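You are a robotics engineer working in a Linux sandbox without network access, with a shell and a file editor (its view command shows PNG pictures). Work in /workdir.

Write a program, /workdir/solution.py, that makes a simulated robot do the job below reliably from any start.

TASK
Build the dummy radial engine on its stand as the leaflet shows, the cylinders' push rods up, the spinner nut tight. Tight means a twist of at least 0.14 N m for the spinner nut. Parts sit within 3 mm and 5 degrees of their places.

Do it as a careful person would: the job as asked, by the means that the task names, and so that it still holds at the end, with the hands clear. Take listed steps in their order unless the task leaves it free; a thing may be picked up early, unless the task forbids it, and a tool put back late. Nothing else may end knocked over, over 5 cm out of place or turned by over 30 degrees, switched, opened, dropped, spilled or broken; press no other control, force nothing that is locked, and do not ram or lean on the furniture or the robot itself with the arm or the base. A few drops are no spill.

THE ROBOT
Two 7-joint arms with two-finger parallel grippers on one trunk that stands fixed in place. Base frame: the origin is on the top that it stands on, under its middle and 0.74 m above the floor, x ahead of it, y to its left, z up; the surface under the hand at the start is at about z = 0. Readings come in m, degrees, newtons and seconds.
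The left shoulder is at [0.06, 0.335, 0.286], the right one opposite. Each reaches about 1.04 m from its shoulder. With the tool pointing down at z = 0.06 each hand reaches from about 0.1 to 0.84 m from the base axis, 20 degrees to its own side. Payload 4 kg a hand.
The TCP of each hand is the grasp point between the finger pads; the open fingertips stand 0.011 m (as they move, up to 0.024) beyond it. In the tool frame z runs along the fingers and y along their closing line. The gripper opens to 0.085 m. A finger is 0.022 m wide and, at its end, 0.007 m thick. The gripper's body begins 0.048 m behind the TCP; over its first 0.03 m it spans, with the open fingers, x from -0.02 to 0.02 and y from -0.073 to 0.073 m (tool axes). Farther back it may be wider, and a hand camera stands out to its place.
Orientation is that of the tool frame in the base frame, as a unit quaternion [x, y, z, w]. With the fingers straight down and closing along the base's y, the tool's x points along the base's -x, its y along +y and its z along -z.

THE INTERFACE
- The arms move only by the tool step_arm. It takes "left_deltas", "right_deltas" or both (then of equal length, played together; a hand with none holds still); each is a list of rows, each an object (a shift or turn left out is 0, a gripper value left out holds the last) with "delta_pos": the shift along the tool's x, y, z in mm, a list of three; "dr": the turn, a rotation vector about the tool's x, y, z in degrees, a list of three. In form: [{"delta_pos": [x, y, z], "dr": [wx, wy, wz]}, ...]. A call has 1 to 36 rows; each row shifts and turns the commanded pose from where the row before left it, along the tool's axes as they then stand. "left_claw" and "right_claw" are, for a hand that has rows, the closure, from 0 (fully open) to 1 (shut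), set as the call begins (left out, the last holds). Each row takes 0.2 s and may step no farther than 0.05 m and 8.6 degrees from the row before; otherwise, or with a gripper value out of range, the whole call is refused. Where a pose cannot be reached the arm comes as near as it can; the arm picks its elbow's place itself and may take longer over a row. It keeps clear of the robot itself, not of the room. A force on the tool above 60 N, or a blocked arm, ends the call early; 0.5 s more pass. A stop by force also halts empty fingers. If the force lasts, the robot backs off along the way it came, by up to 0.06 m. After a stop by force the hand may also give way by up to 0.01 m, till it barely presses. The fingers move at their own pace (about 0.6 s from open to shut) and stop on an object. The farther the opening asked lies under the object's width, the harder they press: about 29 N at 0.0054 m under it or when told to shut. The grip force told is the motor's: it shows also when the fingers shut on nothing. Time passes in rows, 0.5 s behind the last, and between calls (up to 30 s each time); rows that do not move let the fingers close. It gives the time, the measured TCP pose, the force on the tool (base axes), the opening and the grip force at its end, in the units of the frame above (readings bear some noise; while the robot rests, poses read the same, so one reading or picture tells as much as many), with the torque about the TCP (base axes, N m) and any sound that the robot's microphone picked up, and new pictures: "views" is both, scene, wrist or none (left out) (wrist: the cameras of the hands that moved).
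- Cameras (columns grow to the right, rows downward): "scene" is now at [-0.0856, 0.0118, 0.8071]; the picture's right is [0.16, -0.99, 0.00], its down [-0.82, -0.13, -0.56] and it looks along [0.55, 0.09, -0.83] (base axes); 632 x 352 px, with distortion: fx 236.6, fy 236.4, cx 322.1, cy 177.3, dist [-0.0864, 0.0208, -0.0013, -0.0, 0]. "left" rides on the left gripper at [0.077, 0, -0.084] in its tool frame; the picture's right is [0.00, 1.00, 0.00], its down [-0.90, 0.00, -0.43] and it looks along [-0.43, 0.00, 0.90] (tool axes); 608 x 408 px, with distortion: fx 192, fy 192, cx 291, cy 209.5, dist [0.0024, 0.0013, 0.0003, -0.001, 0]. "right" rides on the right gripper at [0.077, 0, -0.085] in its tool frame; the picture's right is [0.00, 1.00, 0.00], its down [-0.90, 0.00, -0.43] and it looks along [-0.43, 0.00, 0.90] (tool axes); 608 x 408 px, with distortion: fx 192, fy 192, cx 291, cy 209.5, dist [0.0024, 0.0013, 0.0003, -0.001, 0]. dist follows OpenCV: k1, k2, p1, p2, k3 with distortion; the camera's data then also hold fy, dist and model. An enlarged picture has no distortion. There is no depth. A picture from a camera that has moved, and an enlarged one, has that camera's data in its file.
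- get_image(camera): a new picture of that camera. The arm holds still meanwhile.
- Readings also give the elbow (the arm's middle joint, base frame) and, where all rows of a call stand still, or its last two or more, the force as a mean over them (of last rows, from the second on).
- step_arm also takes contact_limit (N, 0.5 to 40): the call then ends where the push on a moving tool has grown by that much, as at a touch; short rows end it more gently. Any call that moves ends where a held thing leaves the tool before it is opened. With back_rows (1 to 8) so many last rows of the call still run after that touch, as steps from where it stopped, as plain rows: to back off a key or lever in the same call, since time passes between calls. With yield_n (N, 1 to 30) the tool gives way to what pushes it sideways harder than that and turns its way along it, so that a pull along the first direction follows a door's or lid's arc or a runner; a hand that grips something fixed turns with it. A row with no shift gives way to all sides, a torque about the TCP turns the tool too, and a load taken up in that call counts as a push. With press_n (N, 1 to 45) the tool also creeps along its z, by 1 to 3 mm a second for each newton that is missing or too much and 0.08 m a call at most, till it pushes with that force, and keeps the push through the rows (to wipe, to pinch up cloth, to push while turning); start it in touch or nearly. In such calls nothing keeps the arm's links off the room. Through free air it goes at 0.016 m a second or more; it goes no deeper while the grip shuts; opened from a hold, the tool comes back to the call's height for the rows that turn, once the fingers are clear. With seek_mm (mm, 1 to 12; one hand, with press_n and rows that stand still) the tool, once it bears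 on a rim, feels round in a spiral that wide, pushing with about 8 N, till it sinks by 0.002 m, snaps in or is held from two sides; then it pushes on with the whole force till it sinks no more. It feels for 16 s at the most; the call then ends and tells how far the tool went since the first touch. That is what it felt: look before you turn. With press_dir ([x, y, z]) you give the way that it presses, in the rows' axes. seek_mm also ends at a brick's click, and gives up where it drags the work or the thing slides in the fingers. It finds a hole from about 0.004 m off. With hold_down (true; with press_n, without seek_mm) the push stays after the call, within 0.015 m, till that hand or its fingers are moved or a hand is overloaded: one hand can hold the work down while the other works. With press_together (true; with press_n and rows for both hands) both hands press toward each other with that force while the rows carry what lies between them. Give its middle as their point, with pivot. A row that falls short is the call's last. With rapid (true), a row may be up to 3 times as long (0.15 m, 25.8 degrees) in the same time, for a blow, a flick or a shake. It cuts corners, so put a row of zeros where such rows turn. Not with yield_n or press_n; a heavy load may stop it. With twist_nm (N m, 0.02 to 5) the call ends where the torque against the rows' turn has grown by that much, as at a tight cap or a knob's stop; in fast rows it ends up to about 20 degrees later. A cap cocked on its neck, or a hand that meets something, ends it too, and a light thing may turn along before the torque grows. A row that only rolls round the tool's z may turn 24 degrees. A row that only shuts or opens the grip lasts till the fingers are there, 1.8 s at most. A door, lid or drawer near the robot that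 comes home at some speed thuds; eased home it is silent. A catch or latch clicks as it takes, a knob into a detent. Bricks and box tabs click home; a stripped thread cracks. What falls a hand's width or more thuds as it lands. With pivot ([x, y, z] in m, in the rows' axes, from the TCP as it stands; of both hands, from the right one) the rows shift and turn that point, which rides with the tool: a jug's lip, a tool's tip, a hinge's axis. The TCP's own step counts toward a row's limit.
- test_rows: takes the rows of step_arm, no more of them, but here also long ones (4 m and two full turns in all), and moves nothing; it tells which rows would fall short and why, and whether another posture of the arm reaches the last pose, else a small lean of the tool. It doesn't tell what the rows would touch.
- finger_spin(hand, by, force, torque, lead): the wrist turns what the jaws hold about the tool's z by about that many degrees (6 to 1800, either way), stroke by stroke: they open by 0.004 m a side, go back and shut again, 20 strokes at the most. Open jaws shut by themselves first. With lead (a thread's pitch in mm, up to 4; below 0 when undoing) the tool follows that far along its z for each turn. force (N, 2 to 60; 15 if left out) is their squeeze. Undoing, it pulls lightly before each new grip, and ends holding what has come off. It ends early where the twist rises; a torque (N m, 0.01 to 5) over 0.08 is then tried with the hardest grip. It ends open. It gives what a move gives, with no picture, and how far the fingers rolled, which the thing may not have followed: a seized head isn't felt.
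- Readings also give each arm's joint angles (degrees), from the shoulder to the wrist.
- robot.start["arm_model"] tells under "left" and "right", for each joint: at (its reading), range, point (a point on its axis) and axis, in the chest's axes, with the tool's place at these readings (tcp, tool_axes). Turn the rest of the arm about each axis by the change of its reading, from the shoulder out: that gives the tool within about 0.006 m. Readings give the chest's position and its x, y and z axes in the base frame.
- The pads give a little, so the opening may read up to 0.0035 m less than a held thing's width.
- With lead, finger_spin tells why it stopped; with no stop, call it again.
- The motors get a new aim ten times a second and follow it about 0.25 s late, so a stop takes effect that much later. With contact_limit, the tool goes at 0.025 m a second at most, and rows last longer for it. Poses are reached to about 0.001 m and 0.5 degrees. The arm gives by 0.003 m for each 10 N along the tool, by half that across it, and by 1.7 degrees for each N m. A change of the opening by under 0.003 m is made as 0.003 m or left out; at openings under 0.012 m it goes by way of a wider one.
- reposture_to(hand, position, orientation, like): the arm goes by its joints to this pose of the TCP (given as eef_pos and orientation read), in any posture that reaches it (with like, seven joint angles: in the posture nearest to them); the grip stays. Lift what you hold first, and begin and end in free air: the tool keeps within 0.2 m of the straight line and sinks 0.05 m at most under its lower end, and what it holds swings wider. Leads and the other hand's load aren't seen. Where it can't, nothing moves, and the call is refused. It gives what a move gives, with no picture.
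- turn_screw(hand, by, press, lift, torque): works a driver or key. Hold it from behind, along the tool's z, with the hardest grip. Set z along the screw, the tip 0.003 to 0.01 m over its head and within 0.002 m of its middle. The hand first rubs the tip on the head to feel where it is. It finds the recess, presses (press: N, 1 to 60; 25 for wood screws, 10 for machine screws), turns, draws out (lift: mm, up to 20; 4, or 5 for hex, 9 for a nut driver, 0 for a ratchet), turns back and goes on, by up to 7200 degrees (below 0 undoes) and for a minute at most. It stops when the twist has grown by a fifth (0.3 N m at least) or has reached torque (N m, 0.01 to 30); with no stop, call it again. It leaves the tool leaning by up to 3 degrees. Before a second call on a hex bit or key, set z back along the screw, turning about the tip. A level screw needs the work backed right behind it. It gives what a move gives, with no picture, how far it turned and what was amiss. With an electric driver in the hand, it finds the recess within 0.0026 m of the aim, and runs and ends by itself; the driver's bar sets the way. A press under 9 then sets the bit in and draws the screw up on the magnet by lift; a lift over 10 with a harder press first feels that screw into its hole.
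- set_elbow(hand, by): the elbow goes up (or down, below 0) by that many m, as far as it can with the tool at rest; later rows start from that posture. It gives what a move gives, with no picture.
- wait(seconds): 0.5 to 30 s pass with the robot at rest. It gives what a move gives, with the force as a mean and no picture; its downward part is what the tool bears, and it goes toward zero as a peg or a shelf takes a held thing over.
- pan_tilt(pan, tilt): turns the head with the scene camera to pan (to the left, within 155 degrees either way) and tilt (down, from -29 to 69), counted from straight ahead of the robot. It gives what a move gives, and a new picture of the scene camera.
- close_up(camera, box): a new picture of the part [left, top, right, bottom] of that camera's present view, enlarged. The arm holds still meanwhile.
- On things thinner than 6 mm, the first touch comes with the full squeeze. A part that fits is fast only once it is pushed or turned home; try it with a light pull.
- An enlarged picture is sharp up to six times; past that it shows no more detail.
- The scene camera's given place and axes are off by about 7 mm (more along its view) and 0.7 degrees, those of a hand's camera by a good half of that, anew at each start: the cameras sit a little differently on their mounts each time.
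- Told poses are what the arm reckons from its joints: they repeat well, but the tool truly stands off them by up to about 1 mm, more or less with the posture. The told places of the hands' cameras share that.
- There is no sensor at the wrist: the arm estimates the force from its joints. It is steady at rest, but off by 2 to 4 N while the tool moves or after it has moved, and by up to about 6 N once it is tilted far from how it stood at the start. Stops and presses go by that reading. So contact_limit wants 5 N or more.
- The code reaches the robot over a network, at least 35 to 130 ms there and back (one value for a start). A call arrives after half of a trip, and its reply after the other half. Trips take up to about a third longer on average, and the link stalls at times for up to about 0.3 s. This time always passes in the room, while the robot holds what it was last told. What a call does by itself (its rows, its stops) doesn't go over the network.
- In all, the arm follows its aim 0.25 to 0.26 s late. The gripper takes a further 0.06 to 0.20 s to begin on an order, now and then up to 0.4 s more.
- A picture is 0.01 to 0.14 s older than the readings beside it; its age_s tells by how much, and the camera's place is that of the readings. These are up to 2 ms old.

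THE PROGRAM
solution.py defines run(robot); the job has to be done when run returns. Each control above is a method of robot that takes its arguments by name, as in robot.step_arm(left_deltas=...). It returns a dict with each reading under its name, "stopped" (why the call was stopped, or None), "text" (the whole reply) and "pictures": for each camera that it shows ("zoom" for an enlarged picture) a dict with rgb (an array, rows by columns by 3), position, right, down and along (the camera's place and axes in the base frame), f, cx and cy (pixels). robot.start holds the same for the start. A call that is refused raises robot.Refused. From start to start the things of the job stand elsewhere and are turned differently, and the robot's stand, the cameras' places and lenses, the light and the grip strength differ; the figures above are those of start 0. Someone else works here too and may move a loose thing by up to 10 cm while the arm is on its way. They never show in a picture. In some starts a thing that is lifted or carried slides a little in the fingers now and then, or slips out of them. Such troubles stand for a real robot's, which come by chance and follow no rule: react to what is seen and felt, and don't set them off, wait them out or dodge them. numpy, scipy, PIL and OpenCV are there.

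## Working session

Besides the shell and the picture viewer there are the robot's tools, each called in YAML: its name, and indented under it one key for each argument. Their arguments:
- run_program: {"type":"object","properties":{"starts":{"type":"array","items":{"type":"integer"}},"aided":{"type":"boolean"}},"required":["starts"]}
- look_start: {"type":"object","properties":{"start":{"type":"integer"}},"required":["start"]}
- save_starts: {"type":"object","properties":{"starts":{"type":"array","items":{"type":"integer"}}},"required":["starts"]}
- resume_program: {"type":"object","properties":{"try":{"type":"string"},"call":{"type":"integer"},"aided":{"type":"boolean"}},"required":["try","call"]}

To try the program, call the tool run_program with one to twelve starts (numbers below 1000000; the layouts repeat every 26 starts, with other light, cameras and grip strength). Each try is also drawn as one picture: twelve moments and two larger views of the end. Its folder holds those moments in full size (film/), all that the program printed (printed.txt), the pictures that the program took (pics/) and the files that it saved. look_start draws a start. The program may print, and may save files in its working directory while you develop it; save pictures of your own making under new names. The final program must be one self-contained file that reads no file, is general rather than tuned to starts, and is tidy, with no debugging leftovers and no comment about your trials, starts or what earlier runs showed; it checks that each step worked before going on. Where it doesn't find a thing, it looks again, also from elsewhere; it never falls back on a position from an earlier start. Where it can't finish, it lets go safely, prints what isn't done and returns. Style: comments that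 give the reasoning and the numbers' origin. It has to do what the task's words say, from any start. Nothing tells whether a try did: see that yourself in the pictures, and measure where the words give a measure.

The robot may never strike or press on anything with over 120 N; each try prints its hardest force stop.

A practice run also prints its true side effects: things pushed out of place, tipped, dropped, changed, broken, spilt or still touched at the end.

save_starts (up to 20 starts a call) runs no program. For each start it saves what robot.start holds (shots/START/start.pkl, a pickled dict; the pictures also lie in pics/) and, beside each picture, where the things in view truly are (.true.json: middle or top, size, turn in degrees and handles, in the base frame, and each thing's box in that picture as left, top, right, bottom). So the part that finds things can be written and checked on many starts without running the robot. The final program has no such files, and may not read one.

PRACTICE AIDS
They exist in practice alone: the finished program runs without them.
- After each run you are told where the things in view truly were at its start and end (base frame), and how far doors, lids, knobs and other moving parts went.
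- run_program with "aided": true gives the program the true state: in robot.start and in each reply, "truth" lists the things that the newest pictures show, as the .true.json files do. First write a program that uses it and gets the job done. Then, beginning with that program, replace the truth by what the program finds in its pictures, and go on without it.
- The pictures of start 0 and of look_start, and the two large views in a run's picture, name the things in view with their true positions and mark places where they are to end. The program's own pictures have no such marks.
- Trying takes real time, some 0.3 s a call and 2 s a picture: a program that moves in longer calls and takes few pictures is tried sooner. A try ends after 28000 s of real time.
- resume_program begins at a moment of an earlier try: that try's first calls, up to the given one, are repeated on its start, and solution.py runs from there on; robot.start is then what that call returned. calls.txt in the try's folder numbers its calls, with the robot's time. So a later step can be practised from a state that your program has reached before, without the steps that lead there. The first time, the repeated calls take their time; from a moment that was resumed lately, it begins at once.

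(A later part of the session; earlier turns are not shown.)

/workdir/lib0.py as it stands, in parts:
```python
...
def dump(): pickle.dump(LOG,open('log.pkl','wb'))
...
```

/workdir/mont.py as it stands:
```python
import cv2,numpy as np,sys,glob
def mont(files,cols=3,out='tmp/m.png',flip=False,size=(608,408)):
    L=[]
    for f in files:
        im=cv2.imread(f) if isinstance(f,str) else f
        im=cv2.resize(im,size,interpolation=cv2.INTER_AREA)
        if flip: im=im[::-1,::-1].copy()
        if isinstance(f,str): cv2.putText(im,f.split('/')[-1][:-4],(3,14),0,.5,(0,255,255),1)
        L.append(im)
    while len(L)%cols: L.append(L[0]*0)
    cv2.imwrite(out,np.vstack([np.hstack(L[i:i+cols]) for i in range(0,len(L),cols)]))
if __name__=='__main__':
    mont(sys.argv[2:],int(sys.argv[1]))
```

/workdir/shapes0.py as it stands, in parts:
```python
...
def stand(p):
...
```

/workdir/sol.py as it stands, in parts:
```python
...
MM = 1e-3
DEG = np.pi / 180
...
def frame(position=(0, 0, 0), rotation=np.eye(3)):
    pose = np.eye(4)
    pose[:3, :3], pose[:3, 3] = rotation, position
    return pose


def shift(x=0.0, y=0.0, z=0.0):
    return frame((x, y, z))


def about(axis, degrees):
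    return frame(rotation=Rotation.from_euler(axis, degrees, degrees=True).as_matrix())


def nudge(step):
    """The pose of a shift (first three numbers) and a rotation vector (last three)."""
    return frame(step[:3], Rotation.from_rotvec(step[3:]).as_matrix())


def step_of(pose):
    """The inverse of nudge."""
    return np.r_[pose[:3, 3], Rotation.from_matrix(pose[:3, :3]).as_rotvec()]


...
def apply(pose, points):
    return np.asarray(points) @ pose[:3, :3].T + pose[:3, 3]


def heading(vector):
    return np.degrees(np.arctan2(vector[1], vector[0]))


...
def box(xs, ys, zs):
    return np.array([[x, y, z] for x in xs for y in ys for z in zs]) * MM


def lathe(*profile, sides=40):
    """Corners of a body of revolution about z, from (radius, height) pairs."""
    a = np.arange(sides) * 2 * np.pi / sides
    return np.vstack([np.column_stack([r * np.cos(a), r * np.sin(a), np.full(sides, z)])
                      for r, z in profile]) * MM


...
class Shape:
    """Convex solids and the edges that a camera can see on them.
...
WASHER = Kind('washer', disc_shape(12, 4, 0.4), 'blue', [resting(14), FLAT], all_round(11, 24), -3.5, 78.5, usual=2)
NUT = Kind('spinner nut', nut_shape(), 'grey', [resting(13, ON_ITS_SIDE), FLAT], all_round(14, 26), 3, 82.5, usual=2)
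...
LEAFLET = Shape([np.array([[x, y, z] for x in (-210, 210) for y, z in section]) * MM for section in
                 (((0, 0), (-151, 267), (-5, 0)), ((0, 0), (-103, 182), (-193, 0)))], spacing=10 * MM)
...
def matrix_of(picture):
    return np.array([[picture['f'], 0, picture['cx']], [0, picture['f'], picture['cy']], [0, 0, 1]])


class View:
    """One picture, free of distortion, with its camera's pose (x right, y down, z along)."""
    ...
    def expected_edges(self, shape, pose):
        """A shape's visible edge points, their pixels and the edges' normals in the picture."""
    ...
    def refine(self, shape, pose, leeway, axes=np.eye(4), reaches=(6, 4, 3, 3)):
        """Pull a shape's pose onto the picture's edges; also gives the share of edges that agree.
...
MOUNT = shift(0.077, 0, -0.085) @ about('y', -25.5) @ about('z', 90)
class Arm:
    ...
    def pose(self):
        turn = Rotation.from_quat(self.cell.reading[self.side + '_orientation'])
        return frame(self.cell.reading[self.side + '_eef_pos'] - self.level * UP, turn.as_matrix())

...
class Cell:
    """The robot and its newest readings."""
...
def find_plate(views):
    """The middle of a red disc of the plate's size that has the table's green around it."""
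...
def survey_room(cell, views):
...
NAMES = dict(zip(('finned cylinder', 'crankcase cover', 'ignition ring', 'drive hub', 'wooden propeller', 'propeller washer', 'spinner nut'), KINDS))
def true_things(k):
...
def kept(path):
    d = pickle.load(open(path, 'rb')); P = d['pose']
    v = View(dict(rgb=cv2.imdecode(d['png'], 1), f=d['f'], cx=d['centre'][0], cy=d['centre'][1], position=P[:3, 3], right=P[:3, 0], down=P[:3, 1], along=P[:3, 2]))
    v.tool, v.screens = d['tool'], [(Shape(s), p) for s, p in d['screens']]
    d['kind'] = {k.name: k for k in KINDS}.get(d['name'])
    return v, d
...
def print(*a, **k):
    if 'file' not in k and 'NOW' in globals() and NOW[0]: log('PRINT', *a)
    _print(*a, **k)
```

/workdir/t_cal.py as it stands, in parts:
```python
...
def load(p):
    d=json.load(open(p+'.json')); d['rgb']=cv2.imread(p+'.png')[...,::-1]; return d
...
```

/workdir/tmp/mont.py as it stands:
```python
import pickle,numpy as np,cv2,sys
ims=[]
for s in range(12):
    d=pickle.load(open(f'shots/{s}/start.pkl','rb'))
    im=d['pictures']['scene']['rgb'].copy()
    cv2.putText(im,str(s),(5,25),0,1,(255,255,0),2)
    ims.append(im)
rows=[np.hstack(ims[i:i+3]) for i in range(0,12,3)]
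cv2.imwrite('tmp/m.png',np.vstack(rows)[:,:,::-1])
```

run_program:
  starts: [17]

```text
start 17: the program ran to its end; ended at 65 s after 25 calls; force stops 0; side effects: none; picture: runs/018_start17/film.png
truly, at the start (base frame, m): finned cylinder middle [0.495, -0.312, 0.015], turned 92.0 degrees; finned cylinder middle [0.313, -0.256, 0.015], turned -56.0 degrees; finned cylinder middle [0.179, -0.3, 0.015], turned -131.0 degrees; finned cylinder middle [0.112, -0.061, 0.015], turned -143.0 degrees; finned cylinder middle [0.178, -0.367, 0.015], turned 7.0 degrees; finned cylinder middle [0.14, -0.14, 0.015], turned -92.0 degrees; finned cylinder middle [0.248, -0.165, 0.015], turned 105.0 degrees; crankcase cover middle [0.757, -0.411, 0.015], turned -33.0 degrees; ignition ring middle [0.634, -0.247, 0.005], turned -2.0 degrees; drive hub middle [0.529, -0.091, 0.006], turned 128.0 degrees; wooden propeller middle [0.495, -0.401, 0.006], turned 8.0 degrees; propeller washer middle [0.75, -0.272, 0.016], turned -9.0 degrees; spinner nut middle [0.789, -0.148, 0.013], turned -101.0 degrees; leaflet middle [0.421, 0.059, 0.133], turned 5.0 degrees
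truly, at the end (base frame, m): finned cylinder middle [0.495, -0.312, 0.015], turned 92.0 degrees; finned cylinder middle [0.313, -0.256, 0.015], turned -56.0 degrees; finned cylinder middle [0.179, -0.3, 0.015], turned -131.0 degrees; finned cylinder middle [0.112, -0.061, 0.015], turned -143.0 degrees; finned cylinder middle [0.178, -0.367, 0.015], turned 7.0 degrees; finned cylinder middle [0.14, -0.14, 0.015], turned -92.0 degrees; finned cylinder middle [0.248, -0.165, 0.015], turned 105.0 degrees; crankcase cover middle [0.757, -0.411, 0.015], turned -33.0 degrees; ignition ring middle [0.634, -0.247, 0.005], turned -2.0 degrees; drive hub middle [0.529, -0.091, 0.006], turned 128.0 degrees; wooden propeller middle [0.495, -0.401, 0.006], turned 8.0 degrees; propeller washer middle [0.75, -0.272, 0.016], turned -9.0 degrees; spinner nut middle [0.789, -0.148, 0.013], turned -101.0 degrees; washer peg middle [0.75, -0.272, 0.011], turned -9.0 degrees; leaflet middle [0.421, 0.059, 0.133], turned 5.0 degrees
x the right arm cannot reach
y the right arm cannot reach
xx the right arm cannot reach
```

```bash
cd /workdir && cat runs/018_start17/log.txt; cat > tmp/t.py <<'E'
import sys,glob; sys.path.insert(0,'.')
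from sol import *
from mont import mont
ims=[]
for f in sorted(glob.glob('runs/018_start17/k*low.pkl')):
    v,d=kept(f); im=v.rgb[...,::-1].copy(); S=d['guess']
    for u in v.expected_edges(Shape([box((-60,60),(-60,60),(-43,-31))]),S)[1]: cv2.circle(im,tuple(u.round().astype(int)),0,(0,255,255),-1)
    ims.append(im)
mont(ims)
E
python tmp/t.py
```

```text
3 leaflet 1.49
46 calibrated right [0.97, 0.96, 0.82, 0.92, 0.94, 0.94] [-0.94 -0.95  3.43] [[  1.73   2.63 -14.67] [0.07 0.1  0.43]] [[ 450.33 -208.78   47.83] [-0.01  0.04 89.8 ]] 0.52
65 PRINT x the right arm cannot reach
65 PRINT y the right arm cannot reach
65 PRINT xx the right arm cannot reach
```

View /workdir/tmp/m.png

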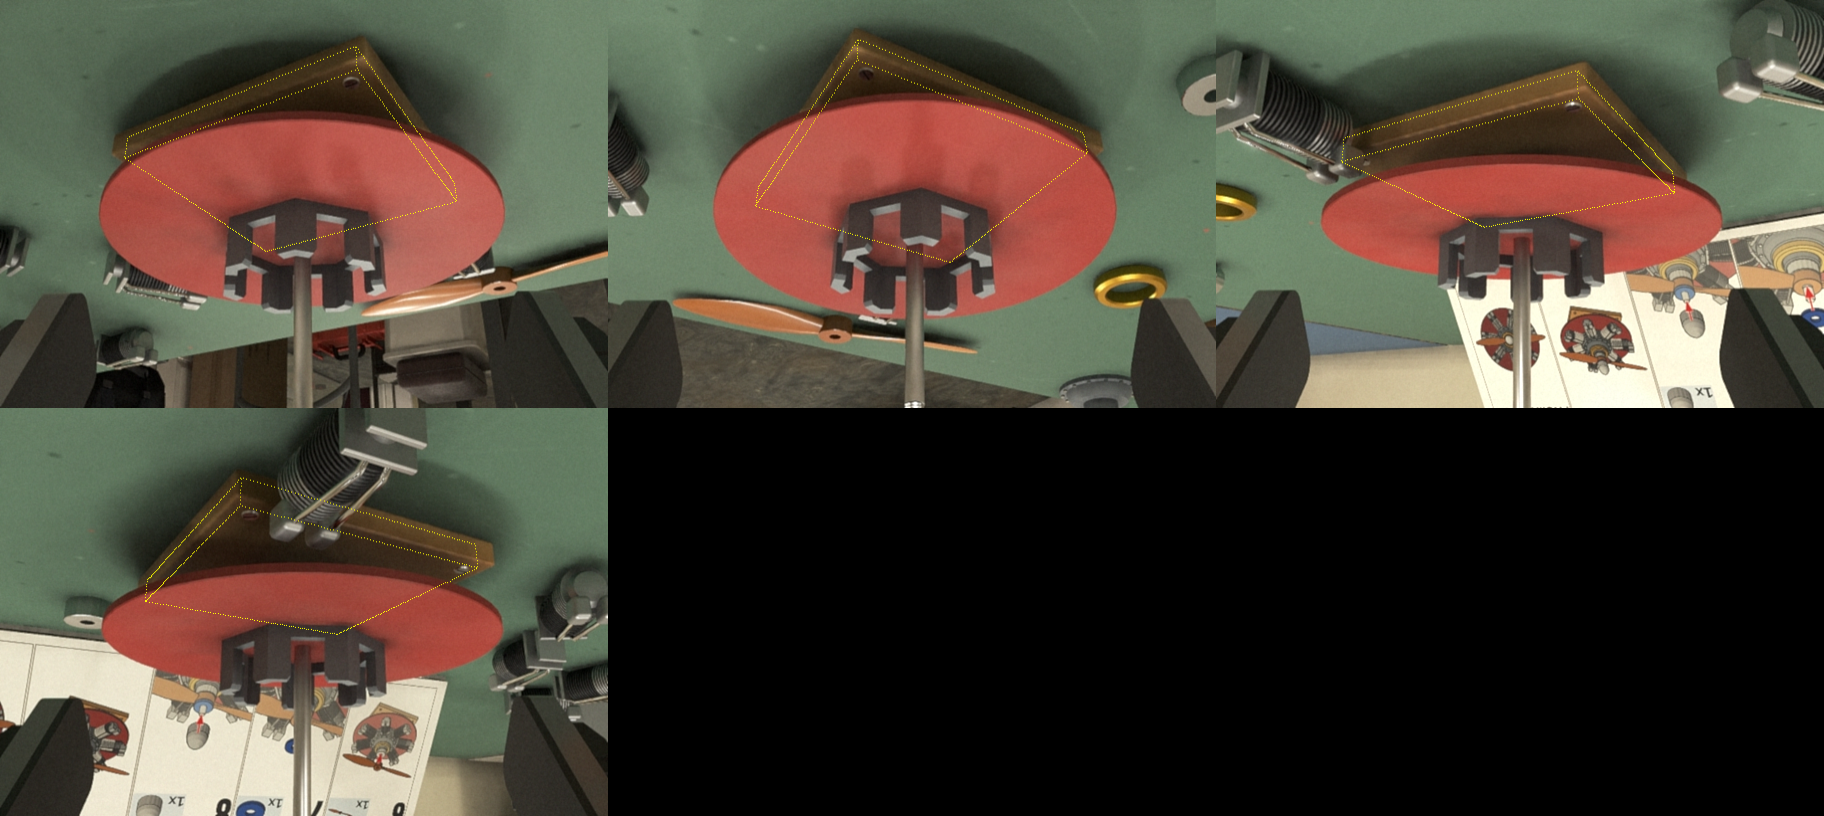

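```bash
cd /workdir && cat > tmp/t.py <<'E'
import sys,glob; sys.path.insert(0,'.')
from sol import *
for k in range(0,26,2) if 0 else (0,1,2,3,4,5,17,18,19,20):
    s=pickle.load(open(f'shots/{k}/start.pkl','rb')); o=[]
    for side in 'left','right':
        T=frame(s[side+'_eef_pos'],Rotation.from_quat(s[side+'_orientation']).as_matrix())
        v=View(s['pictures'][side]); t=v.told@inv(MOUNT)
        m=np.array(s['arm_model'][side]['tcp'])+s['chest position']
        o.append(f"read-cam {((T-t)[:3,3]/MM).round(1)} rot {(step_of(inv(t)@T)[3:]/DEG).round(2)} read-model {((T[:3,3]-m)/MM).round(1)}")
    print(k,*o)
E
python tmp/t.py; grep -h "rides on" -r runs/*/ shots start0 2>/dev/null | head -3 | cut -c1-300; python - <<'E'
import pickle
s=pickle.load(open('/workdir/shots/17/start.pkl','rb'))
print(s.keys()); print({k:v for k,v in s['pictures']['right'].items() if k!='rgb'}); print(s['text'][:1500])
E
```

```text
0 read-cam [ 0.5 -0.5  1.3] rot [-0.17 -0.01 -0.1 ] read-model [ 0.1 -0.1 -0.3] read-cam [-0.4  1.  -0.4] rot [-0.09 -0.    0.  ] read-model [ 0.  -0.1 -0.3]
1 read-cam [-0.8  0.9  0.9] rot [-0.03  0.11 -0.08] read-model [0.3 0.1 0.1] read-cam [ 0.2 -0.  -0.4] rot [-0.07  0.07 -0.05] read-model [0.1 0.1 0. ]
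2 read-cam [0.3 0.6 1.3] rot [-0.01 -0.01 -0.02] read-model [0.2 0.1 0.2] read-cam [-0.6 -0.6 -0.4] rot [ 0.01  0.   -0.02] read-model [0.  0.1 0.1]
3 read-cam [0.9 0.1 1.4] rot [ 0.   -0.07 -0.08] read-model [ 0.2 -0.1  0.1] read-cam [-0.9 -0.3 -0.3] rot [ 0.07 -0.08 -0.07] read-model [ 0.1 -0.2  0.1]
4 read-cam [ 0.7 -0.2  1.5] rot [ 0.01  0.   -0.02] read-model [-0.1 -0.1  0.2] read-cam [-0.9  0.5 -0.5] rot [ 0.02  0.07 -0.06] read-model [ 0.  -0.1  0.1]
5 read-cam [-0.   0.4  1.2] rot [ 0.15  0.1  -0.06] read-model [-0.2 -0.1 -0.1] read-cam [-0.5 -0.6 -0.6] rot [ 0.17  0.03 -0.06] read-model [-0.1  0.  -0.2]
17 read-cam [0.9 0.  1.6] rot [ 0.01 -0.01  0.11] read-model [0.  0.2 0.1] read-cam [-3.   0.3  3.6] rot [-0.02 -0.01  0.09] read-model [ 0.   0.2 -0.4]
18 read-cam [-0.5  0.8  1.3] rot [-0.07  0.05  0.01] read-model [0.1 0.1 0.1] read-cam [-0.5 -0.7  0.7] rot [-0.04  0.05 -0.02] read-model [0.1 0.4 0.2]
19 read-cam [-0.8  0.2  1.5] rot [ 0.08 -0.06 -0.09] read-model [ 0.2 -0.5  0.1] read-cam [ 1.2 -0.5 -0.1] rot [ 0.12 -0.06 -0.02] read-model [-0.  -0.2  0.2]
20 read-cam [ 0.7 -0.5  1. ] rot [ 0.06 -0.14 -0.06] read-model [ 0.2 -0.  -0.3] read-cam [-0.6  0.3 -0.2] rot [ 0.05 -0.14 -0.05] read-model [ 0.   0.1 -0.3]
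dict_keys(['stopped', 'text', 't', 'left_eef_pos', 'left_orientation', 'left_ft_force', 'left_ft_torque', 'left_gripper_width', 'left_gripper_force', 'left_joint angles', 'left_elbow', 'right_eef_pos', 'right_orientation', 'right_ft_force', 'right_ft_torque', 'right_gripper_width', 'right_gripper_force', 'right_joint angles', 'right_elbow', 'chest position', 'chest axes', 'head pan, tilt', 'pictures', 'arm_model'])
{'position': array([ 0.2779, -0.2967,  0.4291]), 'right': array([ 4.e-04,  1.e+00, -4.e-04]), 'down': array([ 9.027e-01, -3.000e-04,  4.303e-01]), 'along': array([ 4.303e-01, -5.000e-04, -9.027e-01]), 'f': 192.0, 'cx': 291.0, 'cy': 209.5, 'fy': 192.0, 'dist': array([ 0.0024,  0.0013,  0.0003, -0.001 ,  0.    ]), 'model': 'radial', 'age_s': 0.053}
t: 0.0
left_eef_pos: [0.5414, 0.0459, 0.333]
left_orientation: [0.0, 1.0, 0.0, 0.0]
left_ft_force: [0.0, 0.0, 0.0]
left_ft_torque: [0.0, 0.0, 0.0]
left_gripper_width: 0.0852
left_gripper_force: 0.0
left_joint angles: [21.1, 37.3, -21.9, 51.2, 13.1, 93.5, 141.9]
left_elbow: [0.298, 0.244, 0.622]
right_eef_pos: [0.3519, -0.2965, 0.3477]
right_orientation: [0.001, 1.0, 0.0, 0.0]
right_ft_force: [0.0, 0.0, 0.0]
right_ft_torque: [0.0, 0.0, 0.0]
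right_gripper_width: 0.0852
right_gripper_force: 0.1
right_joint angles: [110.6, -32.5, 65.3, 102.7, 29.3, 92.0, 131.8]
right_elbow: [0.1462, -0.5341, 0.6439]
chest position: [-0.0, 0.0, 0.2859]
chest axes: [[1.0, 0.0, 0.0], [0.0, 1.0, 0.0], [0.0, 0.0, 1.0]]
head pan, tilt: [-41.8, 62.5]
```

```bash
cd /workdir
cat > tmp/t.py <<'E'
import sys,glob; sys.path.insert(0,'.')
from sol import *
import sol; sol.log=lambda *a:None
out={}
for k in range(26):
    class R: Refused=ValueError; start=pickle.load(open(f'shots/{k}/start.pkl','rb'))
    cell=Cell(R); pic=R.start['pictures']['scene']; v=View(pic); room=survey_room(cell,[v])
    T=[t for t in json.load(open(glob.glob(f'shots/{k}/pics/*scene.true.json')[0]))['things'] if t['name'] in NAMES and 'prop' not in t['name'][7:]]
    P=np.array([t['centre'] for t in T]); B=np.array([[(t['box'][0]+t['box'][2])/2,(t['box'][1]+t['box'][3])/2] for t in T])
    K=matrix_of(pic); K[1,1]=pic['fy']
    def res(s):
        L=apply(inv(v.told@nudge(s)),P)
        return np.r_[(cv2.projectPoints(L,np.zeros(3),np.zeros(3),K,np.array(pic['dist']))[0][:,0]-B).ravel()/.6,s/[.007,.007,.014,.012,.012,.012]]
    r=least_squares(res,np.zeros(6),x_scale=.01,loss='soft_l1')
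    old=room.stand[:3,3].copy(); v.pose=v.told@nudge(r.x)
    g=find_plate([v]); disc_=Shape([lathe((92,-4),(92,0),sides=96)])
    p,s=v.refine(disc_,frame(g),(5,5,0,0,0,0),reaches=(3,2,2))
    room=survey_room(cell,[v]); out[k]=(p[:3,3],room.table,room.bounds)
    print(k,old.round(3),p[:3,3].round(4),round(s,2),np.std(r.fun[:-6]).round(2),round(heading(room.table[:3,1]),1))
pickle.dump(out,open('tmp/stands.pkl','wb'))
E
python tmp/t.py
```

```text
Traceback (most recent call last):
  File "/workdir/tmp/t.py", line 9, in <module>
    P=np.array([t['centre'] for t in T]); B=np.array([[(t['box'][0]+t['box'][2])/2,(t['box'][1]+t['box'][3])/2] for t in T])
                                                        ~^^^^^^^
KeyError: 'box'
```

```bash
cd /workdir && sed -i "s/if t\['name'\] in NAMES and/if 'box' in t and t['name'] in NAMES and/" tmp/t.py && python tmp/t.py
```

```text
0 [0.46  0.17  0.043] [0.467  0.1743 0.043 ] 1.0 0.87 135.0
1 [0.48  0.21  0.043] [0.4525 0.2099 0.043 ] 1.0 0.94 -90.0
2 [0.45  0.18  0.043] [0.4658 0.1733 0.043 ] 1.0 0.86 135.0
3 [0.4   0.16  0.043] [0.4017 0.159  0.043 ] 0.97 0.87 -90.0
4 [0.405 0.165 0.043] [0.4013 0.1593 0.043 ] 1.0 0.81 -90.0
5 [0.41  0.155 0.043] [0.4026 0.1592 0.043 ] 1.0 0.66 -90.0
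6 [0.46  0.2   0.043] [0.4533 0.2092 0.043 ] 1.0 0.98 -90.0
7 [0.42  0.16  0.043] [0.4023 0.1605 0.043 ] 1.0 1.22 -90.0
8 [0.4   0.155 0.043] [0.3999 0.159  0.043 ] 1.0 0.95 -90.0
9 [0.3   0.16  0.043] [0.3015 0.1601 0.043 ] 1.0 1.0 -90.0
10 [0.405 0.16  0.043] [0.4021 0.1597 0.043 ] 1.0 0.65 -90.0
11 [0.465 0.22  0.043] [0.4522 0.2095 0.043 ] 1.0 0.94 -90.0
12 [ 0.44  -0.19   0.043] [ 0.452  -0.2071  0.043 ] 1.0 1.69 90.0
13 [ 0.445 -0.215  0.043] [ 0.4552 -0.2066  0.043 ] 1.0 1.25 90.0
14 [0.41  0.16  0.043] [0.4026 0.1589 0.043 ] 1.0 0.76 -90.0
15 [0.445 0.22  0.043] [0.453  0.2101 0.043 ] 0.99 0.84 -89.5
16 [0.46  0.165 0.043] [0.4529 0.1591 0.043 ] 1.0 0.7 -90.0
17 [ 0.465 -0.2    0.043] [ 0.4531 -0.207   0.043 ] 1.0 1.96 90.0
18 [0.455 0.195 0.043] [0.4534 0.2093 0.043 ] 0.99 0.93 -89.5
19 [ 0.465 -0.22   0.043] [ 0.4522 -0.2063  0.043 ] 1.0 0.78 90.0
20 [ 0.405 -0.155  0.043] [ 0.4023 -0.1573  0.043 ] 1.0 1.1 90.0
21 [0.455 0.22  0.043] [0.4518 0.2096 0.043 ] 1.0 1.33 -90.0
22 [0.41  0.175 0.043] [0.4013 0.1598 0.043 ] 1.0 0.81 -89.5
23 [0.4   0.16  0.043] [0.4019 0.1607 0.043 ] 1.0 0.84 -90.0
24 [0.405 0.155 0.043] [0.4023 0.1607 0.043 ] 1.0 0.76 -90.0
25 [0.465 0.21  0.043] [0.451 0.209 0.043] 1.0 1.01 -90.0
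```

```bash
cd /workdir && cat > tmp/t.py <<'E'
import sys,glob; sys.path.insert(0,'.')
from sol import *
from mont import mont
ST=pickle.load(open('tmp/stands.pkl','rb')); ims=[]
for k in range(26):
    p,table,b=ST[k]; S=frame(p-[.002,0,0])@about('z',round(heading(table[:3,1])/5)*5)
    things,lf=true_things(k); L=frame(np.r_[lf['centre'][:2],0])@about('z',lf['yaw']+180)@shift(y=.0965)
    im=np.full((300,300,3),255,np.uint8)
    px=lambda P:(apply(inv(S),P)[:,[1,0]]*-600+150).round().astype(np.int32)
    cv2.circle(im,(150,150),55,(0,0,255),1); cv2.polylines(im,[cv2.convexHull(px(apply(S,box((-65,65),(-65,65),(0,)))))],True,(0,90,160))
    for s in LEAFLET.solids: cv2.fillConvexPoly(im,cv2.convexHull(px(apply(L,s))),(200,200,200))
    for t in things:
        for s in t.kind.shape.solids: cv2.fillConvexPoly(im,cv2.convexHull(px(apply(t.pose,s))),dict(grey=(90,90,90),gold=(0,200,220),wood=(30,110,200),blue=(255,0,0))[t.kind.colour] if t.kind is not NUT else (0,160,0))
        if t.kind is WASHER: cv2.circle(im,tuple(px(t.pose[None,:3,3])[0]),22,(255,0,0),1)
    cv2.putText(im,str(k),(3,14),0,.5,(0,0,0),1); cv2.rectangle(im,(0,0),(299,299),(0,0,0)); ims.append(im)
mont(ims,7,size=(280,280))
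E
python tmp/t.py
```

```text
(no output)
```

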